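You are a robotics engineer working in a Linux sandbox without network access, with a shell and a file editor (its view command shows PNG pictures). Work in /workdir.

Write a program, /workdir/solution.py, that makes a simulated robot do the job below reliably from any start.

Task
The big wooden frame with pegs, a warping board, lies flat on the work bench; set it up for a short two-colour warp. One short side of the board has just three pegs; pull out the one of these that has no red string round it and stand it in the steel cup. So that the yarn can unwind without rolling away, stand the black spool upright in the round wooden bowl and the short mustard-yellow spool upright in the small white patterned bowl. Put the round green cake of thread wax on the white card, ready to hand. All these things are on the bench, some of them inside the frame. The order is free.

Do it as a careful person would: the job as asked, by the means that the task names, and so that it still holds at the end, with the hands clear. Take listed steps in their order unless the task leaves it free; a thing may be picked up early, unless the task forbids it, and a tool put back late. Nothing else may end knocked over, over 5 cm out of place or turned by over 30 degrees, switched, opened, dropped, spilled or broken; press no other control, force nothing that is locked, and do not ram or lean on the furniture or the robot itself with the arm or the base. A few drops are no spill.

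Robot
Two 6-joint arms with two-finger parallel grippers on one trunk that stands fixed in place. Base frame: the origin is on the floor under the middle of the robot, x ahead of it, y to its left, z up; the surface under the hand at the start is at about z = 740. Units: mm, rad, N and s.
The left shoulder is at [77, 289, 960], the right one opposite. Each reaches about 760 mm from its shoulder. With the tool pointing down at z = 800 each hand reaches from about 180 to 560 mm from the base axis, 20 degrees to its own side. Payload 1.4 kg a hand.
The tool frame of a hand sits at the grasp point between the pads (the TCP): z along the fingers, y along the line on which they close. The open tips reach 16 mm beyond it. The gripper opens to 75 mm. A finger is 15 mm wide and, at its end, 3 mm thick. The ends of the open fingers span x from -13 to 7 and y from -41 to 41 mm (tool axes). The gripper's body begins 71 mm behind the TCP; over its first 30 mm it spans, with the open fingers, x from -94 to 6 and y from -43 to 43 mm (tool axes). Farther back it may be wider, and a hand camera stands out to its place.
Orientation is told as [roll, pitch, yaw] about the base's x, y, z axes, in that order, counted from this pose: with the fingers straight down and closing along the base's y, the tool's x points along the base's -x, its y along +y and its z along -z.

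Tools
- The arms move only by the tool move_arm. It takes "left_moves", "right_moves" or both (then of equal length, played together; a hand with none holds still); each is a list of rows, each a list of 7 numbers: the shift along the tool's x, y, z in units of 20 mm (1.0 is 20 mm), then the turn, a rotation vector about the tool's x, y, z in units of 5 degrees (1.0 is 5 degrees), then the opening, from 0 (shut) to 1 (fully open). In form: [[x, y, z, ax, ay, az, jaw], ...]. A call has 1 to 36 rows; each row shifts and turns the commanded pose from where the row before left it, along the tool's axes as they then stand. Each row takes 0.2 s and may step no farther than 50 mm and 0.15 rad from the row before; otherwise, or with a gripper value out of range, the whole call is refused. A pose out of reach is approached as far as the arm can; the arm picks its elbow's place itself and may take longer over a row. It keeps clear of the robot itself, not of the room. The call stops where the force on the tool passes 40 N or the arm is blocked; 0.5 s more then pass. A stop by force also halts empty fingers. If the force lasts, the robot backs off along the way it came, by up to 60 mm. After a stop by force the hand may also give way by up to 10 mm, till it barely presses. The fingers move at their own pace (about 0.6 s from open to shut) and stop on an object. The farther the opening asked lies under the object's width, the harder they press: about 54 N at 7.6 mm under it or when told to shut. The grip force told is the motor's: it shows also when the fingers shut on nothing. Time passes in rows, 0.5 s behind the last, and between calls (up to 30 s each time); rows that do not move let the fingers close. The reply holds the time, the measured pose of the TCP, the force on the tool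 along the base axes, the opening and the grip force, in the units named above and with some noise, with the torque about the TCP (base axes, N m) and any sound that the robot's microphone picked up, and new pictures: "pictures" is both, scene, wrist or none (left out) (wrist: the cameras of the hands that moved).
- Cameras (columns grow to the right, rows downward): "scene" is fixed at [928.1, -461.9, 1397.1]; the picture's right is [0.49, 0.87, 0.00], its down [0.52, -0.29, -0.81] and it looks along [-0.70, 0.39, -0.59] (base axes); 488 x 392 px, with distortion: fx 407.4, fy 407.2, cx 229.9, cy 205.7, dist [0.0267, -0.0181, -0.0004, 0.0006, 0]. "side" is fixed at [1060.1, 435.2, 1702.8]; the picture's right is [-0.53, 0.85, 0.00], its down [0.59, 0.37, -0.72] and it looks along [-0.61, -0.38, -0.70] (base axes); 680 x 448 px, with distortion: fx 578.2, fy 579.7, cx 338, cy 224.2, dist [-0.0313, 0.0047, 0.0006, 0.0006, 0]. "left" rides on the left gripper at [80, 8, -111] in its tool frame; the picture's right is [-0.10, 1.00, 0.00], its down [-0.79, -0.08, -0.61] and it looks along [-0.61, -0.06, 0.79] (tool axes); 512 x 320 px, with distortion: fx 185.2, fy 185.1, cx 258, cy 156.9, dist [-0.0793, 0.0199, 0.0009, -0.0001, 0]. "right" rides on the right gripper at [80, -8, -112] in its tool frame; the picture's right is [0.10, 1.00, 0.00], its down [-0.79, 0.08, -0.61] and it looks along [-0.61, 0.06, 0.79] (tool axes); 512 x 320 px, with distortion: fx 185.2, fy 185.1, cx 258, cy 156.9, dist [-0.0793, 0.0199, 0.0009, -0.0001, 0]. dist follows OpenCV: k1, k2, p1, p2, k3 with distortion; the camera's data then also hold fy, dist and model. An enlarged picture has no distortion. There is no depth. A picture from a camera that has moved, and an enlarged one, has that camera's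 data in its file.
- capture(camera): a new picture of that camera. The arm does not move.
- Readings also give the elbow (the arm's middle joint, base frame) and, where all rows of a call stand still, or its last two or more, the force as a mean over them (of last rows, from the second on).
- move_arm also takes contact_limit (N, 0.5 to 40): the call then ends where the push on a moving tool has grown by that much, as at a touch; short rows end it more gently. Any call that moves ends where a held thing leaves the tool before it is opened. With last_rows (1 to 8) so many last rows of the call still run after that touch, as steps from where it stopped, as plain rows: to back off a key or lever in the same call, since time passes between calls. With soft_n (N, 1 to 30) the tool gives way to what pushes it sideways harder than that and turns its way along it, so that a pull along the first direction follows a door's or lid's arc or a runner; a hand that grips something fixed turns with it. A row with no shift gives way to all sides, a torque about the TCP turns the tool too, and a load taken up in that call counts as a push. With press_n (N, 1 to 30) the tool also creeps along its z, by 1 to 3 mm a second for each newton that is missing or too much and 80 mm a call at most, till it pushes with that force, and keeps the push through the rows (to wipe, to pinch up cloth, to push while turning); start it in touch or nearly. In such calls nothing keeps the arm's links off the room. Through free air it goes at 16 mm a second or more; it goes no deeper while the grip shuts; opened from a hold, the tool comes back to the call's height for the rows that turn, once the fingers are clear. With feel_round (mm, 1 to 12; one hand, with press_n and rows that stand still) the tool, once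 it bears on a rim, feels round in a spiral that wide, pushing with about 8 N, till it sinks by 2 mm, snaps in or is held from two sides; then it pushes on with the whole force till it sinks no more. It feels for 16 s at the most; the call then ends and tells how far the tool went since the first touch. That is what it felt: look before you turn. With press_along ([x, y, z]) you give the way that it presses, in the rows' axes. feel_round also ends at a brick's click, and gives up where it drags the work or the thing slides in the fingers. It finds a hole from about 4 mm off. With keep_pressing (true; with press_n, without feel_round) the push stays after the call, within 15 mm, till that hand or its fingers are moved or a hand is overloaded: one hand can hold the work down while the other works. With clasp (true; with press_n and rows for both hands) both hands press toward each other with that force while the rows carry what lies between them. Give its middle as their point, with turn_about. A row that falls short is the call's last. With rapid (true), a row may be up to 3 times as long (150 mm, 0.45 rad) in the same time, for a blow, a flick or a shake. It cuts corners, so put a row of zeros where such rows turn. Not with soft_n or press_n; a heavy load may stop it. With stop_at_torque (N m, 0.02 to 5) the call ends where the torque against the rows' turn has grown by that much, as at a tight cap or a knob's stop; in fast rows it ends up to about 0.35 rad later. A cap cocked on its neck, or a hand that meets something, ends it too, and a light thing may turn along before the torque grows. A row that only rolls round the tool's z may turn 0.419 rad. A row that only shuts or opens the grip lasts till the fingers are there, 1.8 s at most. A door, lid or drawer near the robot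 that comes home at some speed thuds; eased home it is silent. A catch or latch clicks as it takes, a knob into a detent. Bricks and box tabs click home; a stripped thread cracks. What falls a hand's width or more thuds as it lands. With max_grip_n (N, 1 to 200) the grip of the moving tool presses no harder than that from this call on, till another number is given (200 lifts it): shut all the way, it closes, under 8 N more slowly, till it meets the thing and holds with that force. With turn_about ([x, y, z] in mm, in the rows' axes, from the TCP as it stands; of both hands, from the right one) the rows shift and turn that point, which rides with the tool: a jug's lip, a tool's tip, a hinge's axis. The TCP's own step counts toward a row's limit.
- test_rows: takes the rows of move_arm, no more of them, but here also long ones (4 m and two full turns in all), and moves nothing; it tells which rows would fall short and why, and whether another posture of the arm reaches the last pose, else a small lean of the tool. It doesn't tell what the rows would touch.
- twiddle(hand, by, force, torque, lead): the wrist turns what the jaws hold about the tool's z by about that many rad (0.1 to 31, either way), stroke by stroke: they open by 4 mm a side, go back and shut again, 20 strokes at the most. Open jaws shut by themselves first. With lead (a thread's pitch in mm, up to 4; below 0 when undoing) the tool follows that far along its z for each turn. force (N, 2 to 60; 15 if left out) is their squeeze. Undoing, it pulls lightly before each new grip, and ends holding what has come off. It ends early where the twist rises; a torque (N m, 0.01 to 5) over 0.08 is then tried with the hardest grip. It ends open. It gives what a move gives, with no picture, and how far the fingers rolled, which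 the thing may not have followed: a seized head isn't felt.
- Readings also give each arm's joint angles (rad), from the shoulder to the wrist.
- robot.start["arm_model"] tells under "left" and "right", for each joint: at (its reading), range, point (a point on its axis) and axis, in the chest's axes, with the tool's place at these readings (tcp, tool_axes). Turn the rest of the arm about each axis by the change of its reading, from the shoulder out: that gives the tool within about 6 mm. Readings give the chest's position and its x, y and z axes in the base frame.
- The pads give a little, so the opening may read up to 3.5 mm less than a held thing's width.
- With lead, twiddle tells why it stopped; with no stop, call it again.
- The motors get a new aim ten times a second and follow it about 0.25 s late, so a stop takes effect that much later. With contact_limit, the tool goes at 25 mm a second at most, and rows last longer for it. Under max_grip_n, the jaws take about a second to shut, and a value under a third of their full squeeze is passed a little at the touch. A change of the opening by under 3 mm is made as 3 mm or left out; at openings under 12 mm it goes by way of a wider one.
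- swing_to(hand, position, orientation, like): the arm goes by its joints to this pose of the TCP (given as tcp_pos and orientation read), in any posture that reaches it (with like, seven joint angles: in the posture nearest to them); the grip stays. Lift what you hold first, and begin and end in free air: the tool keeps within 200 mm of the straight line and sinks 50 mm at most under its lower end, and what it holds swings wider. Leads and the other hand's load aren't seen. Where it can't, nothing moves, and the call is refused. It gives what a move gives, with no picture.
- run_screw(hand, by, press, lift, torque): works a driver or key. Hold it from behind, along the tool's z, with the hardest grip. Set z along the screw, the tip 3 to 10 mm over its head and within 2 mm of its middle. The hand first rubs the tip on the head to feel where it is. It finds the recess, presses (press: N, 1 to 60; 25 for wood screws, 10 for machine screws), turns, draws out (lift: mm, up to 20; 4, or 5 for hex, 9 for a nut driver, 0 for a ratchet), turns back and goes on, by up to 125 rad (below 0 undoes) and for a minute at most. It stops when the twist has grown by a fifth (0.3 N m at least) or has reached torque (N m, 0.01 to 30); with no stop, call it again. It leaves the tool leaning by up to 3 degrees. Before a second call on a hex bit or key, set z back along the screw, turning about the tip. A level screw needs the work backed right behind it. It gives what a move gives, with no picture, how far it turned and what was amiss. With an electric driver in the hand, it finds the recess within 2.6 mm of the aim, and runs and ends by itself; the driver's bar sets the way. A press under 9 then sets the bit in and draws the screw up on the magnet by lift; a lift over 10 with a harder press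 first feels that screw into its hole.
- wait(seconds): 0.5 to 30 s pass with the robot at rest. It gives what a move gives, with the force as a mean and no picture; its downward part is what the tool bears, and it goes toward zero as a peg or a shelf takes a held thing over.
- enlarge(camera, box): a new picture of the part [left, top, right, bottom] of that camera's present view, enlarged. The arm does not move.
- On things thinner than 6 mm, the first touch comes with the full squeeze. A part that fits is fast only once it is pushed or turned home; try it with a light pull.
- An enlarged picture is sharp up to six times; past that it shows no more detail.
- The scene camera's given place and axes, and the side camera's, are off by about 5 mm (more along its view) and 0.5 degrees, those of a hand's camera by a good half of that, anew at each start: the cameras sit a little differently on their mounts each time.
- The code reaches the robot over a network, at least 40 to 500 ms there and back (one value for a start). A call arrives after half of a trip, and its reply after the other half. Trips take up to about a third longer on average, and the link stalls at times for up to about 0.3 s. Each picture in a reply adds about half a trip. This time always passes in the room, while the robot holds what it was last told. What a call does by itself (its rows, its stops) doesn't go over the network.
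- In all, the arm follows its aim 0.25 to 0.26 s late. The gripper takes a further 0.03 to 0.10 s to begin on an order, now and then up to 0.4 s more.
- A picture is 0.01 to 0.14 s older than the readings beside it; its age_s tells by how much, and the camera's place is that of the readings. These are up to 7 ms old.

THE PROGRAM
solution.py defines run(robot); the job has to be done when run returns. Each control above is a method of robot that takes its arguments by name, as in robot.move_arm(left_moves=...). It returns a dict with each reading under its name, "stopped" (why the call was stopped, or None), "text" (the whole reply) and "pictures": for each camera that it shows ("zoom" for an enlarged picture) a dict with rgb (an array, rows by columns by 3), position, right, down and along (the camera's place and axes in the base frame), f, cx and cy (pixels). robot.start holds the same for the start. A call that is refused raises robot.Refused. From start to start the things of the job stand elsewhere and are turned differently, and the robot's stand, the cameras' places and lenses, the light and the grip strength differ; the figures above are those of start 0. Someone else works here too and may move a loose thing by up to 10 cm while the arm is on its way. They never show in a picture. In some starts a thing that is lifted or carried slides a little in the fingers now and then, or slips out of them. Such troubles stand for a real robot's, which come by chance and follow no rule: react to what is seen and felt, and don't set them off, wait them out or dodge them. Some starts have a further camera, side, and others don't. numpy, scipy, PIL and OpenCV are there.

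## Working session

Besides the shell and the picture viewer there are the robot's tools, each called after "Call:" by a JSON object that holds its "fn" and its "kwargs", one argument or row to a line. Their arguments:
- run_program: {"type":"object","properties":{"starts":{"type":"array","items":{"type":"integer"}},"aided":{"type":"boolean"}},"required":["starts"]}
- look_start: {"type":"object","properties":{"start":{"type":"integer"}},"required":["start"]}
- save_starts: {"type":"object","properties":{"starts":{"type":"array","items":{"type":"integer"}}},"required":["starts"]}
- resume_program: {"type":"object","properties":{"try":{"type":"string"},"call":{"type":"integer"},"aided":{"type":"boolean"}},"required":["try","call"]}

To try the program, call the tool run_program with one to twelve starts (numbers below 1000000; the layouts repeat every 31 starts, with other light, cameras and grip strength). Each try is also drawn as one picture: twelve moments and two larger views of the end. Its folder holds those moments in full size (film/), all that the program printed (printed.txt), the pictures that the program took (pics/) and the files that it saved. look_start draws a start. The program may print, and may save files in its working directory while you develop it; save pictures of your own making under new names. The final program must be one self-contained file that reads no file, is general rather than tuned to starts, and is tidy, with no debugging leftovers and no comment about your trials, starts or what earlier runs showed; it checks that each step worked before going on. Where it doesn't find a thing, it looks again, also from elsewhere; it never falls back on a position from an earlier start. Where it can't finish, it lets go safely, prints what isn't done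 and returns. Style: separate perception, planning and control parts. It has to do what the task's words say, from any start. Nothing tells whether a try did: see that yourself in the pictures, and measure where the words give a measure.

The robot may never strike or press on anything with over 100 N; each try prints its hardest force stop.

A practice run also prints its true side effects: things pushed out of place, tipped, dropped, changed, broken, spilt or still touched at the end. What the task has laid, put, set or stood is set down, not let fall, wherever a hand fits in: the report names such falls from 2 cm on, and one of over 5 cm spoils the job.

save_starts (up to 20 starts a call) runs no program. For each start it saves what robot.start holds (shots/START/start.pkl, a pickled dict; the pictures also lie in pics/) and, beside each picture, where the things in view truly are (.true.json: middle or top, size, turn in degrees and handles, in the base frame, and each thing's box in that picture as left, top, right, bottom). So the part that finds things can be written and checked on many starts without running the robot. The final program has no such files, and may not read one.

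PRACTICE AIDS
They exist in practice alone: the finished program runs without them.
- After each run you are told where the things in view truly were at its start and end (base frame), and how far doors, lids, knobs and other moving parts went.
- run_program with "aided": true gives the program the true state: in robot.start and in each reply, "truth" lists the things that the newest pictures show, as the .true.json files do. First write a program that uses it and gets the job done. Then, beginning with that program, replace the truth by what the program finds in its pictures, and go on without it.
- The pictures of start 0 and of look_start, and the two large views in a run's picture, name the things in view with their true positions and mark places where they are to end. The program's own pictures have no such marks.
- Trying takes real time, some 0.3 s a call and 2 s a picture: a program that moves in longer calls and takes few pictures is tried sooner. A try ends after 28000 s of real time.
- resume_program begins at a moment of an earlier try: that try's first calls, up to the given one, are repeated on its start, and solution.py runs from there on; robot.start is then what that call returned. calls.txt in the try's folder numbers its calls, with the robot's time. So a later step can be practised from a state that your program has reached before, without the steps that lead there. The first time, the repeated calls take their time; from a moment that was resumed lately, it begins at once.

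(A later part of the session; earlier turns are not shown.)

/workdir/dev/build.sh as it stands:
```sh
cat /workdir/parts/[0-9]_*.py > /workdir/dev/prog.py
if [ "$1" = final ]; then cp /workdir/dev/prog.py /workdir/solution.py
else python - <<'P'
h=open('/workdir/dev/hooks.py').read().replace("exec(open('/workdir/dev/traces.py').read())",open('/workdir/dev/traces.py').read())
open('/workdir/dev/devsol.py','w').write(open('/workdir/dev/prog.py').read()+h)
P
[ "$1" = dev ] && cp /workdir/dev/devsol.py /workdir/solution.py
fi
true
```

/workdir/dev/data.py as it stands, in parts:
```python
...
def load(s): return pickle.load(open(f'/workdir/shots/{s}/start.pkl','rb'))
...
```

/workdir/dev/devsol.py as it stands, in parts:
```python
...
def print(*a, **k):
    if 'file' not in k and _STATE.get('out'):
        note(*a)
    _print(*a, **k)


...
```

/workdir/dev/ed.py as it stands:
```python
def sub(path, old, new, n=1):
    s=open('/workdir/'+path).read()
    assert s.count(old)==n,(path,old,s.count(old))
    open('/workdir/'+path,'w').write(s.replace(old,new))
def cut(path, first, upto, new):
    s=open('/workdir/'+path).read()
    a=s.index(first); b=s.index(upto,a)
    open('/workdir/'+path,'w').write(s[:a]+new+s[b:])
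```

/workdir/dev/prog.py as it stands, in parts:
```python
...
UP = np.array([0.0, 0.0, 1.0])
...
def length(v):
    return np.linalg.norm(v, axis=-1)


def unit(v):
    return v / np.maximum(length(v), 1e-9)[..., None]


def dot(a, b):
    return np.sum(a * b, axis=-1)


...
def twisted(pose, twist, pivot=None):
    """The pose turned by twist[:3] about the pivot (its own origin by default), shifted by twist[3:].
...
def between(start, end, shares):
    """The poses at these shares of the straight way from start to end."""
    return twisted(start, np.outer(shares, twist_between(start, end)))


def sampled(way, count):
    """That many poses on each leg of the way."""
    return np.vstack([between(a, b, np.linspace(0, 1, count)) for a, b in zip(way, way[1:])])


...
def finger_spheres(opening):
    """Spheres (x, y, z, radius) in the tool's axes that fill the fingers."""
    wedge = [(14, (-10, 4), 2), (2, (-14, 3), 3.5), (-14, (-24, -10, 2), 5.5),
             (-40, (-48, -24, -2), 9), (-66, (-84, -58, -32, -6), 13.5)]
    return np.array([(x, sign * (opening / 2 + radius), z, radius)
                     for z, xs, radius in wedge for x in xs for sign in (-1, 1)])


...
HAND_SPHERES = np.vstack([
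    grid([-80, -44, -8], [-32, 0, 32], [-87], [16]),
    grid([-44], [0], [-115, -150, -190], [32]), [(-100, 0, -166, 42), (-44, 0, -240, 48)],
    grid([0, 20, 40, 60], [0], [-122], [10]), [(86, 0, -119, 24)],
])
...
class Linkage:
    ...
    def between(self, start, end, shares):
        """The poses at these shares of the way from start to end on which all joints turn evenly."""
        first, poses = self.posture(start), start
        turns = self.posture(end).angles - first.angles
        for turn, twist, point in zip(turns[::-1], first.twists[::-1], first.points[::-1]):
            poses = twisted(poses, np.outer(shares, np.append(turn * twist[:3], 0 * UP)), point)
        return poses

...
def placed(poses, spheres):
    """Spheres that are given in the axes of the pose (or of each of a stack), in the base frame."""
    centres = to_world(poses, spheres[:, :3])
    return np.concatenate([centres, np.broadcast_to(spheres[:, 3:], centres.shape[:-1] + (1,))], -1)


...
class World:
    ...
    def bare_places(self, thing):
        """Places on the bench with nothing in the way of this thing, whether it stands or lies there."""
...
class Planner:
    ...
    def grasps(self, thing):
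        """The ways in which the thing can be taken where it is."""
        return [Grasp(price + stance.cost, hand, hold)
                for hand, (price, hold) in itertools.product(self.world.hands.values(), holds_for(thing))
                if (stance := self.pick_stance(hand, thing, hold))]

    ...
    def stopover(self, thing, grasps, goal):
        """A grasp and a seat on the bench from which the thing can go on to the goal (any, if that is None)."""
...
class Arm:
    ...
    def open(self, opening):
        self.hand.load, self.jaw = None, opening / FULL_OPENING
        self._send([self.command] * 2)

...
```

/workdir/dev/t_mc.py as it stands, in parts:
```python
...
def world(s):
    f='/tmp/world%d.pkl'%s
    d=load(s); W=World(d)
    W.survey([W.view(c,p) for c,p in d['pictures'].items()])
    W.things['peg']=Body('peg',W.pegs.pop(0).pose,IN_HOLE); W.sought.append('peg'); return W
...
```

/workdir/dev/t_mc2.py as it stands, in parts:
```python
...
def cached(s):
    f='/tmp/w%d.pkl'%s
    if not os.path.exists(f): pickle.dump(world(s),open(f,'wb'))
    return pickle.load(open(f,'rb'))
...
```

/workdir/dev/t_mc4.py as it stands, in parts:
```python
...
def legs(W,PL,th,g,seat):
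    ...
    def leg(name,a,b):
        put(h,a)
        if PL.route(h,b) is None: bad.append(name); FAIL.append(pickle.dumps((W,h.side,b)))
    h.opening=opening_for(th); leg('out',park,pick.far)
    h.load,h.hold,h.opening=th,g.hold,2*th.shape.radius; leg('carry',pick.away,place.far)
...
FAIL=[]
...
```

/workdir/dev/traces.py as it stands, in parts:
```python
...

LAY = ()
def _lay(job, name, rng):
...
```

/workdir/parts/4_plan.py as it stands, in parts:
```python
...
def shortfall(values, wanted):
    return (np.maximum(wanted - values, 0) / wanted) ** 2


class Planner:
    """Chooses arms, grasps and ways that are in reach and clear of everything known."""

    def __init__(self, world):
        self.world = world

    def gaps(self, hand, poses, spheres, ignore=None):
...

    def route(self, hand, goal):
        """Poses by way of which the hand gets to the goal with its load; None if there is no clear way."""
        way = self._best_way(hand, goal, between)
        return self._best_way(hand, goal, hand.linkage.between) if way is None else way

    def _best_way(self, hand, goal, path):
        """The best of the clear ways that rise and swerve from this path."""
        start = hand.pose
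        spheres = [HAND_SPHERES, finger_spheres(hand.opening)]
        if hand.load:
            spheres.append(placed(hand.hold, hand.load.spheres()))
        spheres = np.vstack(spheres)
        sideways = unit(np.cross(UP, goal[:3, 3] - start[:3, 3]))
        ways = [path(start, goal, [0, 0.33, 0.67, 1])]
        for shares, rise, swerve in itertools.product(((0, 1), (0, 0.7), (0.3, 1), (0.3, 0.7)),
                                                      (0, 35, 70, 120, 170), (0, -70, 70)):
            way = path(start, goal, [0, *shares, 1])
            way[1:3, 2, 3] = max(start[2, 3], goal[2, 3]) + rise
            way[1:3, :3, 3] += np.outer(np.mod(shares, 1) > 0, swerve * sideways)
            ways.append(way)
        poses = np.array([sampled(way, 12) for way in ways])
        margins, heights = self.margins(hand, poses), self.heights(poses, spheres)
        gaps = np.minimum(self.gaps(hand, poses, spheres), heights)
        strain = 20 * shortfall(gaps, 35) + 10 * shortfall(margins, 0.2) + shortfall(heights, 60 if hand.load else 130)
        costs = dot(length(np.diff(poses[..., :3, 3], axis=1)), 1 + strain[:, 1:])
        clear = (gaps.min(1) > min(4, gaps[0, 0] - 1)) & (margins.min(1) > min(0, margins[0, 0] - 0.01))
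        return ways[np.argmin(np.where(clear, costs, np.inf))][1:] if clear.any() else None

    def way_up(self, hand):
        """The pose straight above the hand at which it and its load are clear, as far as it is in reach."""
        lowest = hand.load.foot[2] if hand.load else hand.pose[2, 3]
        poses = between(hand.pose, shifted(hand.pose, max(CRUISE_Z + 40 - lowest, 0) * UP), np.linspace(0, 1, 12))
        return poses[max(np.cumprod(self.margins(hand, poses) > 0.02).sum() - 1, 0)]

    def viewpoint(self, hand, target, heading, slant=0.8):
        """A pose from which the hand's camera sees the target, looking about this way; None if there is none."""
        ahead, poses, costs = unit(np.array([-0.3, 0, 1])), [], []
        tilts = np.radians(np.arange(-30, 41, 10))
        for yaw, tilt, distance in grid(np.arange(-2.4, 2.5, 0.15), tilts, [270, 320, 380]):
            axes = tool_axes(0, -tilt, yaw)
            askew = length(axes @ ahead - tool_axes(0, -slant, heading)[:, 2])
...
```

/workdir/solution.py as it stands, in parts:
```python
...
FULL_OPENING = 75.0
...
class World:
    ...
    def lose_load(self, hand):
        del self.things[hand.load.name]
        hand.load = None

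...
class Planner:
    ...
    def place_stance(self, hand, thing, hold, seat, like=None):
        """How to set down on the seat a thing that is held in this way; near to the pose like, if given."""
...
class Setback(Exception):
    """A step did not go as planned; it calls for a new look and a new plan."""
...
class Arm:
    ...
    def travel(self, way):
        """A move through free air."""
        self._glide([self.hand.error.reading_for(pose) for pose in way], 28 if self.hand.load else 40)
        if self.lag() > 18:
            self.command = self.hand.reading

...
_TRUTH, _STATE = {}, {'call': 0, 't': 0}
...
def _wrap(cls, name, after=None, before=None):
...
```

```bash
cd /workdir/dev; export OMP_NUM_THREADS=1; python - <<'P'
from ed import *
p='parts/4_plan.py'
cut(p,'    def route(self, hand, goal):','    def way_up(self, hand):','''    def route(self, hand, goal):
        """Poses by way of which the hand gets to the goal with its load; None if there is no clear way."""
        for ways in (self._plain_ways, self._winding_ways, self._winding_ways):
            way = self._best_way(hand, list(ways(hand, goal)))
            if way is not None:
                return way[1:]
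        return None

    @staticmethod
    def _plain_ways(hand, goal):
        """Yields the straight way, and ways that rise above it and swerve from it."""
        start = hand.pose
        sideways = unit(np.cross(UP, goal[:3, 3] - start[:3, 3]))
        yield between(start, goal, [0, 0.33, 0.67, 1])
        for shares, rise, swerve in itertools.product(((0, 1), (0, 0.7), (0.3, 1), (0.3, 0.7)),
                                                      (0, 35, 70, 120, 170), (0, -70, 70)):
            way = between(start, goal, [0, *shares, 1])
            way[1:3, 2, 3] = max(start[2, 3], goal[2, 3]) + rise
            way[1:3, :3, 3] += np.outer(np.mod(shares, 1) > 0, swerve * sideways)
            yield way

    def _winding_ways(self, hand, goal):
        """Yields random ways around the one on which all joints turn evenly."""
        for _ in range(300):
            way = hand.linkage.between(hand.pose, goal, [0, *self.random.uniform([0, 0.5], [0.5, 1]), 1])
            way[1:3] = twisted(way[1:3], self.random.normal(np.append(0 * UP, 30 * UP), np.repeat([0.2, 50], 3), (2, 6)))
            yield way

    def _best_way(self, hand, ways):
        """The best of the ways that are clear and in reach; None if there is none."""
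        spheres = [HAND_SPHERES, finger_spheres(hand.opening)]
        if hand.load:
            spheres.append(placed(hand.hold, hand.load.spheres()))
        spheres = np.vstack(spheres)
        poses = np.array([sampled(way, 12) for way in ways])
        margins, heights = self.margins(hand, poses), self.heights(poses, spheres)
        gaps = np.minimum(self.gaps(hand, poses, spheres), heights)
        strain = 20 * shortfall(gaps, 35) + 10 * shortfall(margins, 0.2) + shortfall(heights, 60 if hand.load else 130)
        costs = dot(length(np.diff(poses[..., :3, 3], axis=1)), 1 + strain[:, 1:])
        clear = (gaps.min(1) > min(4, gaps[0, 0] - 1)) & (margins.min(1) > min(0, margins[0, 0] - 0.01))
        return ways[np.argmin(np.where(clear, costs, np.inf))] if clear.any() else None

''')
sub(p,'''    def __init__(self, world):
        self.world = world
''','''    def __init__(self, world):
        self.world, self.random = world, np.random.default_rng(0)
''',1)
P
sh build.sh; cat > t_mc5.py <<'P'
from t_mc2 import *
np.set_printoptions(precision=2,suppress=True,linewidth=200)
for blob in pickle.load(open('/tmp/faila.pkl','rb'))+pickle.load(open('/tmp/failb.pkl','rb')):
    W,side,goal=pickle.loads(blob); PL=Planner(W); h=W.hands[side]
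    sp=np.vstack([HAND_SPHERES,finger_spheres(h.opening)]+([placed(h.hold,h.load.spheres())] if h.load else []))
    t0=time.time(); way=PL.route(h,goal); t=time.time()-t0
    if way is None: print('FAIL',t); continue
    P=sampled([h.pose,*way],60); g=PL.gaps(h,P,sp); print(side,'%.1fs'%t,'gap %.0f (start %.0f)'%(g.min(),g[0]),'margin %.2f'%PL.margins(h,P).min(),way[:,:3,3].round().tolist())
P
python t_mc5.py; awk 'length>120{print FILENAME": "FNR": "length}' ../parts/*.py
```

```text
right 1.5s gap 4 (start 37) margin 0.19 [[401.0, -63.0, 914.0], [292.0, -430.0, 969.0], [250.0, -410.0, 985.0]]
right 1.5s gap 8 (start 37) margin 0.01 [[544.0, -158.0, 911.0], [276.0, -434.0, 948.0], [250.0, -410.0, 985.0]]
right 1.4s gap 13 (start 34) margin 0.09 [[554.0, -161.0, 911.0], [276.0, -434.0, 948.0], [250.0, -410.0, 985.0]]
right 1.5s gap 8 (start 17) margin 0.13 [[380.0, -106.0, 897.0], [348.0, -364.0, 900.0], [250.0, -410.0, 985.0]]
right 1.4s gap 13 (start 13) margin 0.06 [[447.0, -117.0, 839.0], [456.0, -125.0, 888.0], [579.0, -161.0, 870.0]]
right 1.4s gap 13 (start 32) margin 0.08 [[552.0, -160.0, 912.0], [276.0, -434.0, 948.0], [250.0, -410.0, 985.0]]
right 1.4s gap 6 (start 31) margin 0.10 [[368.0, -125.0, 978.0], [304.0, -433.0, 953.0], [250.0, -410.0, 985.0]]
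../parts/4_plan.py: 184: 121
```

```bash
cd /workdir/dev; export OMP_NUM_THREADS=1; python - <<'P'
from ed import *
p='parts/4_plan.py'
cut(p,'    def route(self, hand, goal):','    def way_up(self, hand):','''    def route(self, hand, goal):
        """Poses by way of which the hand gets to the goal with its load; None if there is no clear way.

        Where the plain ways are tight, the best of them are bent at random to find more room.
        """
        ways = np.array(list(self._plain_ways(hand, goal)))
        costs, rooms = self._rate(hand, ways)
        for spread in (1, 0.7, 0.5, 0.3):
            if rooms[np.argmin(costs)] > 15:
                break
            ways = np.tile(ways[[0, *np.argsort(costs)[:4]]], (40, 1, 1, 1))
            bends = self.random.normal(0, spread * np.repeat([0.2, 50], 3), (len(ways) - 5, 2, 6))
            ways[5:, 1:3] = twisted(ways[5:, 1:3], bends)
            costs, rooms = self._rate(hand, ways)
        return ways[np.argmin(costs), 1:] if rooms[np.argmin(costs)] > 4 else None

    @staticmethod
    def _plain_ways(hand, goal):
        """Yields the way on which all joints turn evenly, the straight way, and ways that rise and swerve."""
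        start = hand.pose
        sideways = unit(np.cross(UP, goal[:3, 3] - start[:3, 3]))
        yield hand.linkage.between(start, goal, [0, 0.33, 0.67, 1])
        yield between(start, goal, [0, 0.33, 0.67, 1])
        for shares, rise, swerve in itertools.product(((0, 1), (0, 0.7), (0.3, 1), (0.3, 0.7)),
                                                      (0, 35, 70, 120, 170), (0, -70, 70)):
            way = between(start, goal, [0, *shares, 1])
            way[1:3, 2, 3] = max(start[2, 3], goal[2, 3]) + rise
            way[1:3, :3, 3] += np.outer(np.mod(shares, 1) > 0, swerve * sideways)
            yield way

    def _rate(self, hand, ways):
        """For each way: its cost, and the room at its tightest spot (none if it is out of reach)."""
        spheres = [HAND_SPHERES, finger_spheres(hand.opening)]
        if hand.load:
            spheres.append(placed(hand.hold, hand.load.spheres()))
        spheres = np.vstack(spheres)
        poses = np.array([sampled(way, 14) for way in ways])
        margins, heights = self.margins(hand, poses), self.heights(poses, spheres)
        gaps = np.minimum(self.gaps(hand, poses, spheres), heights)
        strain = 20 * shortfall(gaps, 35) + 10 * shortfall(margins, 0.2) + shortfall(heights, 60 if hand.load else 130)
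        costs = dot(length(np.diff(poses[..., :3, 3], axis=1)), 1 + strain[:, 1:])
        rooms = np.where(gaps > gaps[0, [0, -1]].min() - 1, 35, gaps).min(1)
        rooms[margins.min(1) < min(0, margins[0, 0] - 0.01)] = 0
        return costs + 5000 * shortfall(rooms, 20), rooms

''')
P
sh build.sh; python t_mc5.py; awk 'length>120{print FILENAME": "FNR": "length}' ../parts/*.py
```

```text
right 1.0s gap 34 (start 37) margin 0.18 [[289.0, -6.0, 991.0], [245.0, -255.0, 1021.0], [250.0, -410.0, 985.0]]
right 0.9s gap 20 (start 37) margin 0.21 [[297.0, -62.0, 922.0], [215.0, -416.0, 984.0], [250.0, -410.0, 985.0]]
right 1.8s gap 27 (start 34) margin 0.17 [[328.0, -14.0, 918.0], [262.0, -410.0, 962.0], [250.0, -410.0, 985.0]]
right 1.0s gap 17 (start 17) margin 0.00 [[312.0, -41.0, 1026.0], [257.0, -397.0, 1056.0], [250.0, -410.0, 985.0]]
right 1.0s gap 13 (start 13) margin 0.06 [[540.0, -98.0, 795.0], [484.0, -115.0, 888.0], [579.0, -161.0, 870.0]]
right 1.0s gap 24 (start 32) margin 0.16 [[287.0, -6.0, 991.0], [257.0, -397.0, 1021.0], [250.0, -410.0, 985.0]]
right 0.9s gap 24 (start 31) margin 0.10 [[347.0, -33.0, 991.0], [306.0, -283.0, 1021.0], [250.0, -410.0, 985.0]]
```

```bash
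cd /workdir/dev; export OMP_NUM_THREADS=1; python - <<'P'
from ed import *
p='parts/4_plan.py'
sub(p,'''        rooms = np.where(gaps > gaps[0, [0, -1]].min() - 1, 35, gaps).min(1)
''','''        unavoidable = min(gaps[0, 0], max(gaps[0, -1], 5)) - 1
        rooms = np.where(gaps > unavoidable, 35, gaps).min(1)
''',1)
sub('dev/t_mc4.py',"        if PL.route(h,b) is None: bad.append(name); FAIL.append(pickle.dumps((W,h.side,b)))\n","""        way=PL.route(h,b)
        if way is None: bad.append(name); FAIL.append(pickle.dumps((W,h.side,b))); return
        sp=np.vstack([HAND_SPHERES,finger_spheres(h.opening)]+([placed(h.hold,h.load.spheres())] if h.load else []))
        g=PL.gaps(h,sampled([h.pose,*way],50),sp)
        if g.min()<min(10,g[0]-2,g[-1]-2): bad.append('%s gap %.0f/%.0f'%(name,g.min(),g[0]))
""",1)
P
sh build.sh; M="[('wax','tight')]*8+[('wax','any')]*2+[('mustard spool','lie')]*3+[('mustard spool','any'),('black spool','lie'),('black spool','any')]"; (timeout 570 python t_mc4.py "[0,1,2,3,4,15]" "$M" a > /tmp/a.txt 2>&1 &); timeout 570 python t_mc4.py "[5,6,7,8,9,10]" "$M" b; sleep 65; cat /tmp/a.txt
```

```text
7 mus lie [ 335. -226.] frame gap 9 NONE []
[(('bla', 'any', 'direct', False), 6), (('bla', 'lie', 'direct', False), 3), (('bla', 'lie', 'stop', False), 3), (('mus', 'any', 'direct', False), 6), (('mus', 'lie', 'NONE', False), 1), (('mus', 'lie', 'direct', False), 7), (('mus', 'lie', 'stop', False), 10), (('wax', 'any', 'direct', False), 12), (('wax', 'tight', 'direct', False), 44), (('wax', 'tight', 'stop', False), 4)]
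15 wax tight [529.  34.] cup gap 20 NONE []
[(('bla', 'any', 'direct', False), 6), (('bla', 'lie', 'direct', False), 5), (('bla', 'lie', 'stop', False), 1), (('mus', 'any', 'direct', False), 6), (('mus', 'lie', 'direct', False), 5), (('mus', 'lie', 'stop', False), 13), (('wax', 'any', 'direct', False), 12), (('wax', 'tight', 'NONE', False), 1), (('wax', 'tight', 'direct', False), 36), (('wax', 'tight', 'stop', False), 11)]
```

```bash
cd /workdir; sh dev/build.sh dev;  sed -i "s/^LAY = ()/LAY = ('peg',)/" solution.py
```

```text
(no output)
```

Call:
{"fn": "run_program", "kwargs": {
  "starts": [0,1,6,15],
  "aided": true
}}

```text
start 0: the program ran to its end; ended at 252 s after 183 calls; force stops 0; side effects: none; picture: runs/025_start0/film.png
truly, at the start (base frame, mm): idle peg middle [380.0, -144.0, 863.0], turned -90.0 degrees; steel cup top [360.0, 100.0, 744.0], turned -90.0 degrees; yarn spool middle [370.0, 260.0, 797.0], turned -90.0 degrees; wooden bowl top [500.0, 190.0, 747.0], turned -90.0 degrees; yarn spool middle [252.0, -371.0, 779.0], turned 102.0 degrees; patterned bowl top [389.0, -298.0, 744.0], turned 145.0 degrees; wax cake middle [420.0, 0.0, 748.0], turned -90.0 degrees; warp card middle [510.0, 70.0, 740.0], turned -86.0 degrees; steel cup middle [360.0, 100.0, 798.0], turned -90.0 degrees; wooden bowl middle [500.0, 190.0, 770.0], turned -90.0 degrees; patterned bowl middle [389.0, -298.0, 768.0], turned 145.0 degrees; warping board middle [515.0, 295.0, 776.0], turned -90.0 degrees; old warp slip middle [515.0, -75.0, 740.0], its own corners [[483.0, -9.0, 740.0], [472.0, -135.0, 740.0], [547.0, -142.0, 740.0], [558.0, -15.0, 740.0]], 100% lying open; zero key middle [562.0, -501.0, 775.0], slid to -0.0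 (shut 0.0, open 4.0); end counter middle [550.0, -520.0, 757.0], turned -90.0 degrees; count key middle [562.0, -535.0, 775.0], slid to -0.0 (shut 0.0, open 4.0)
truly, at the end (base frame, mm): idle peg middle [363.0, 98.0, 832.0], turned -75.0 degrees; steel cup top [360.0, 100.0, 744.0], turned -90.0 degrees; yarn spool middle [502.0, 187.0, 803.0], turned -97.0 degrees; wooden bowl top [500.0, 190.0, 747.0], turned -90.0 degrees; yarn spool middle [389.0, -296.0, 782.0], turned 132.0 degrees; patterned bowl top [389.0, -298.0, 744.0], turned 145.0 degrees; wax cake middle [512.0, 69.0, 749.0], turned -121.0 degrees; warp card middle [512.0, 71.0, 740.0], turned -86.0 degrees; patterned bowl middle [389.0, -298.0, 768.0], turned 145.0 degrees; start ring middle [478.0, 437.0, 743.0], turned -90.0 degrees; warping board middle [515.0, 295.0, 776.0], turned -90.0 degrees; idle peg middle [312.0, 743.0, 840.0], turned -90.0 degrees; steel cup middle [360.0, 100.0, 798.0], turned -90.0 degrees; zero key middle [562.0, -501.0, 775.0], slid to -0.0 (shut 0.0, open 4.0); spare peg middle [565.0, 353.0, 753.0], turned -90.0 degrees; wooden bowl middle [500.0, 190.0, 770.0], turned -90.0 degrees
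truly, parts that move: zero key slides from 0 (shut) to 4 (open) mm: -0 at the start, -0 to -0 on the way, -0 at the end; count key slides from 0 (shut) to 4 (open) mm: -0 at the start, -0 to -0 on the way, -0 at the end; tool drawer slides from 0 (shut) to 300 (open) mm: 0 at the start, 0 to 0 on the way, 0 at the end
undone [] cpu 44 calls 183 wax [ 0. -2.] t0 bla [ 2. -3.] t0 mus [0. 2.] t0 peg [ 3. -2.] t0

start 1: the program ran to its end; ended at 400 s after 250 calls; force stops 0; side effects: none; picture: runs/025_start1/film.png
truly, at the start (base frame, mm): idle peg middle [430.0, -144.0, 863.0], turned -90.0 degrees; steel cup top [410.0, 100.0, 744.0], turned -90.0 degrees; yarn spool middle [420.0, 260.0, 797.0], turned -90.0 degrees; wooden bowl top [550.0, 190.0, 747.0], turned -90.0 degrees; yarn spool middle [358.0, -245.0, 779.0], turned 26.0 degrees; patterned bowl top [372.0, -353.0, 744.0], turned -110.0 degrees; wax cake middle [470.0, 0.0, 748.0], turned -90.0 degrees; warp card middle [560.0, 70.0, 740.0], turned -86.0 degrees; steel cup middle [410.0, 100.0, 798.0], turned -90.0 degrees; patterned bowl middle [372.0, -353.0, 768.0], turned -110.0 degrees; wooden bowl middle [550.0, 190.0, 770.0], turned -90.0 degrees; warping board middle [565.0, 295.0, 776.0], turned -90.0 degrees; old warp slip middle [565.0, -75.0, 740.0], its own corners [[533.0, -9.0, 740.0], [522.0, -135.0, 740.0], [597.0, -142.0, 740.0], [608.0, -15.0, 740.0]], 100% lying open; zero key middle [612.0, -501.0, 775.0], slid to -0.0 (shut 0.0, open 4.0); end counter middle [600.0, -520.0, 757.0], turned -90.0 degrees; count key middle [612.0, -535.0, 775.0], slid to -0.0 (shut 0.0, open 4.0)
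truly, at the end (base frame, mm): idle peg middle [415.0, 99.0, 832.0], turned -66.0 degrees; steel cup top [410.0, 100.0, 744.0], turned -90.0 degrees; yarn spool middle [551.0, 187.0, 803.0], turned -97.0 degrees; wooden bowl top [550.0, 190.0, 747.0], turned -90.0 degrees; yarn spool middle [372.0, -348.0, 782.0], turned 121.0 degrees; patterned bowl top [370.0, -351.0, 744.0], turned -109.0 degrees; wax cake middle [561.0, 69.0, 749.0], turned -112.0 degrees; warp card middle [560.0, 71.0, 740.0], turned -86.0 degrees; patterned bowl middle [370.0, -351.0, 768.0], turned -109.0 degrees; start ring middle [528.0, 437.0, 743.0], turned -90.0 degrees; idle peg middle [362.0, 743.0, 840.0], turned -90.0 degrees; steel cup middle [410.0, 100.0, 798.0], turned -90.0 degrees; warping board middle [564.0, 295.0, 776.0], turned -90.0 degrees; idle peg middle [431.0, 743.0, 841.0], turned -90.0 degrees; zero key middle [612.0, -501.0, 775.0], slid to -0.0 (shut 0.0, open 4.0); wooden bowl middle [550.0, 190.0, 770.0], turned -90.0 degrees
truly, parts that move: zero key slides from 0 (shut) to 4 (open) mm: -0 at the start, -0 to -0 on the way, -0 at the end; count key slides from 0 (shut) to 4 (open) mm: -0 at the start, -0 to -0 on the way, -0 at the end; tool drawer slides from 0 (shut) to 300 (open) mm: 0 at the start, 0 to 0 on the way, 0 at the end; yarn scale tare button slides from 0 (shut) to 2 (open) mm: -0 at the start, -0 to -0 on the way, -0 at the end; shuttle drawer slides from 0 (shut) to 300 (open) mm: 0 at the start, 0 to 0 on the way, 0 at the end
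Setback: the mustard spool is not where it was.
Setback: the white bowl calls for a new grasp.
undone [] cpu 62 calls 250 wax [ 1. -2.] t0 bla [ 1. -3.] t0 mus [2. 3.] t0 peg [ 5. -1.] t0

start 6: the program ran to its end; ended at 242 s after 176 calls; force stops 0; side effects: none; picture: runs/025_start6/film.png
truly, at the start (base frame, mm): idle peg middle [430.0, -194.0, 863.0], turned -90.0 degrees; steel cup top [410.0, 50.0, 744.0], turned -90.0 degrees; yarn spool middle [420.0, 210.0, 797.0], turned -90.0 degrees; wooden bowl top [550.0, 140.0, 747.0], turned -90.0 degrees; yarn spool middle [317.0, -373.0, 779.0], turned -126.0 degrees; patterned bowl top [421.0, -403.0, 744.0], turned 3.0 degrees; wax cake middle [470.0, -50.0, 748.0], turned -90.0 degrees; warp card middle [560.0, 20.0, 740.0], turned -86.0 degrees; steel cup middle [410.0, 50.0, 798.0], turned -90.0 degrees; patterned bowl middle [421.0, -403.0, 768.0], turned 3.0 degrees; wooden bowl middle [550.0, 140.0, 770.0], turned -90.0 degrees; warping board middle [565.0, 245.0, 776.0], turned -90.0 degrees; zero key middle [612.0, -551.0, 775.0], slid to -0.0 (shut 0.0, open 4.0); end counter middle [600.0, -570.0, 757.0], turned -90.0 degrees; old warp slip middle [565.0, -125.0, 740.0], its own corners [[533.0, -59.0, 740.0], [522.0, -185.0, 740.0], [597.0, -192.0, 740.0], [608.0, -65.0, 740.0]], 100% lying open; count key middle [612.0, -585.0, 775.0], slid to -0.0 (shut 0.0, open 4.0)
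truly, at the end (base frame, mm): idle peg middle [409.0, 52.0, 832.0], turned -59.0 degrees; steel cup top [410.0, 50.0, 744.0], turned -90.0 degrees; yarn spool middle [549.0, 138.0, 803.0], turned -90.0 degrees; wooden bowl top [550.0, 140.0, 747.0], turned -90.0 degrees; yarn spool middle [424.0, -405.0, 782.0], turned -42.0 degrees; patterned bowl top [421.0, -403.0, 744.0], turned 4.0 degrees; wax cake middle [563.0, 17.0, 749.0], turned -112.0 degrees; warp card middle [561.0, 19.0, 740.0], turned -86.0 degrees; patterned bowl middle [421.0, -403.0, 768.0], turned 4.0 degrees; idle peg middle [362.0, 693.0, 840.0], turned -90.0 degrees; start ring middle [528.0, 387.0, 743.0], turned -90.0 degrees; idle peg middle [431.0, 693.0, 841.0], turned -90.0 degrees; warping board middle [564.0, 245.0, 776.0], turned -90.0 degrees; tool drawer middle [436.0, -268.0, 626.0], slid to 0.0 (shut 0.0, open 300.0); steel cup middle [410.0, 50.0, 798.0], turned -90.0 degrees; zero key middle [612.0, -551.0, 775.0], slid to -0.0 (shut 0.0, open 4.0)
truly, parts that move: zero key slides from 0 (shut) to 4 (open) mm: -0 at the start, -0 to -0 on the way, -0 at the end; count key slides from 0 (shut) to 4 (open) mm: -0 at the start, -0 to -0 on the way, -0 at the end; tool drawer slides from 0 (shut) to 300 (open) mm: 0 at the start, 0 to 0 on the way, 0 at the end
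undone [] cpu 41 calls 176 wax [ 2. -2.] t0 bla [-1. -2.] t0 mus [ 3. -2.] t0 peg [-1.  2.] t0

start 15: the program ran to its end; ended at 228 s after 170 calls; force stops 0; side effects: none; picture: runs/025_start15/film.png
truly, at the start (base frame, mm): idle peg middle [480.0, -194.0, 863.0], turned -90.0 degrees; steel cup top [460.0, 50.0, 744.0], turned -90.0 degrees; yarn spool middle [470.0, 210.0, 797.0], turned -90.0 degrees; wooden bowl top [600.0, 140.0, 747.0], turned -90.0 degrees; yarn spool middle [324.0, -408.0, 779.0], turned -60.0 degrees; patterned bowl top [477.0, -416.0, 744.0], turned 64.0 degrees; wax cake middle [520.0, -50.0, 748.0], turned -90.0 degrees; warp card middle [610.0, 20.0, 740.0], turned -86.0 degrees; steel cup middle [460.0, 50.0, 798.0], turned -90.0 degrees; patterned bowl middle [477.0, -416.0, 768.0], turned 64.0 degrees; tool drawer middle [486.0, -268.0, 626.0], slid to 0.0 (shut 0.0, open 300.0); end peg middle [687.0, -195.0, 866.0], turned -90.0 degrees; wooden bowl middle [600.0, 140.0, 770.0], turned -90.0 degrees; old warp slip middle [615.0, -125.0, 740.0], its own corners [[583.0, -59.0, 740.0], [572.0, -185.0, 740.0], [647.0, -192.0, 740.0], [658.0, -65.0, 740.0]], 100% lying open; pencil middle [650.0, -215.0, 744.0], turned -2.0 degrees; warping board middle [615.0, 245.0, 776.0], turned -90.0 degrees
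truly, at the end (base frame, mm): idle peg middle [461.0, 52.0, 832.0], turned -58.0 degrees; steel cup top [460.0, 50.0, 744.0], turned -90.0 degrees; yarn spool middle [602.0, 138.0, 803.0], turned -90.0 degrees; wooden bowl top [600.0, 140.0, 747.0], turned -90.0 degrees; yarn spool middle [476.0, -416.0, 782.0], turned -52.0 degrees; patterned bowl top [477.0, -416.0, 744.0], turned 64.0 degrees; wax cake middle [614.0, 23.0, 749.0], turned -104.0 degrees; warp card middle [610.0, 20.0, 740.0], turned -86.0 degrees; patterned bowl middle [477.0, -416.0, 768.0], turned 64.0 degrees; start ring middle [578.0, 387.0, 743.0], turned -90.0 degrees; shuttle drawer middle [486.0, 407.0, 626.0], slid to 0.0 (shut 0.0, open 300.0); steel cup middle [460.0, 50.0, 798.0], turned -90.0 degrees; tool drawer middle [486.0, -268.0, 626.0], slid to 0.0 (shut 0.0, open 300.0)
truly, parts that move: tool drawer slides from 0 (shut) to 300 (open) mm: 0 at the start, 0 to 0 on the way, 0 at the end; shuttle drawer slides from 0 (shut) to 300 (open) mm: 0 at the start, 0 to 0 on the way, 0 at the end; zero key slides from 0 (shut) to 4 (open) mm: -0 at the start, -0 to -0 on the way, -0 at the end; count key slides from 0 (shut) to 4 (open) mm: -0 at the start, -0 to -0 on the way, -0 at the end
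undone [] cpu 39 calls 170 wax [4. 3.] t0 bla [ 2. -2.] t0 mus [-1.  0.] t0 peg [1. 2.] t0
```

```bash
cd /workdir/runs; grep -h "LAY\|LAID" 025_*/trace.txt | cut -c1-100; cd ../dev;  export OMP_NUM_THREADS=1; cat > t_lp.py <<'P'
from t_mc2 import *
for s in (0,1,6,15):
    W=cached(s); PL=Planner(W); th=W.things['peg']; pl=W.bare_places(th); G=PL.grasps(th)
    print(s,len(pl),pl[:6,:2].tolist(),len(G),'stop',bool(PL.stopover(th,G,None)))
P
python t_lp.py
```

```text
[10 0s] LAY: no plan peg
[10 0s] LAY: no plan peg
[10 0s] LAY: no plan peg
[10 0s] LAY: no plan peg
0 25 [[322.0, -544.0], [322.0, -512.0], [354.0, -544.0], [354.0, -512.0], [354.0, -480.0], [386.0, -544.0]] 19 stop True
1 31 [[354.0, -512.0], [386.0, -512.0], [418.0, -512.0], [450.0, -512.0], [482.0, 448.0], [482.0, 480.0]] 17 stop True
6 1 [[354.0, -544.0]] 15 stop True
15 2 [[514.0, 352.0], [546.0, 320.0]] 13 stop True
```

```bash
cd /workdir/dev; cat >> traces.py <<'P'


DROP = ()
def _drop(job, arm, goal_name):
    """Test only: the fingers open on the way, once for each of the named things."""
    hand = arm.hand; name = hand.load.name
    if name in DROP and name not in _STATE.setdefault('dropped', []):
        _STATE['dropped'].append(name)
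        stance = job.planner.place_stance(hand, hand.load, hand.hold, job.world.things[goal_name].seat)
        rng = np.random.default_rng(int(abs(job.robot.start['left_tcp_pos'][0]) * 10) + len(name))
        way = sampled([hand.pose, *job.planner.route(hand, stance.far)], 6)
        arm.travel(way[1:rng.integers(3, len(way))])
        job.world.lose_load(hand); arm.open(FULL_OPENING); job.robot.wait(seconds=1)
        raise Setback('DROPPED ' + name)
_wrap(Job, 'place', before=_drop)
P
cd ..; sh dev/build.sh dev;  sed -i "s/^DROP = ()/DROP = ('peg',)/" solution.py
```

```text
(no output)
```

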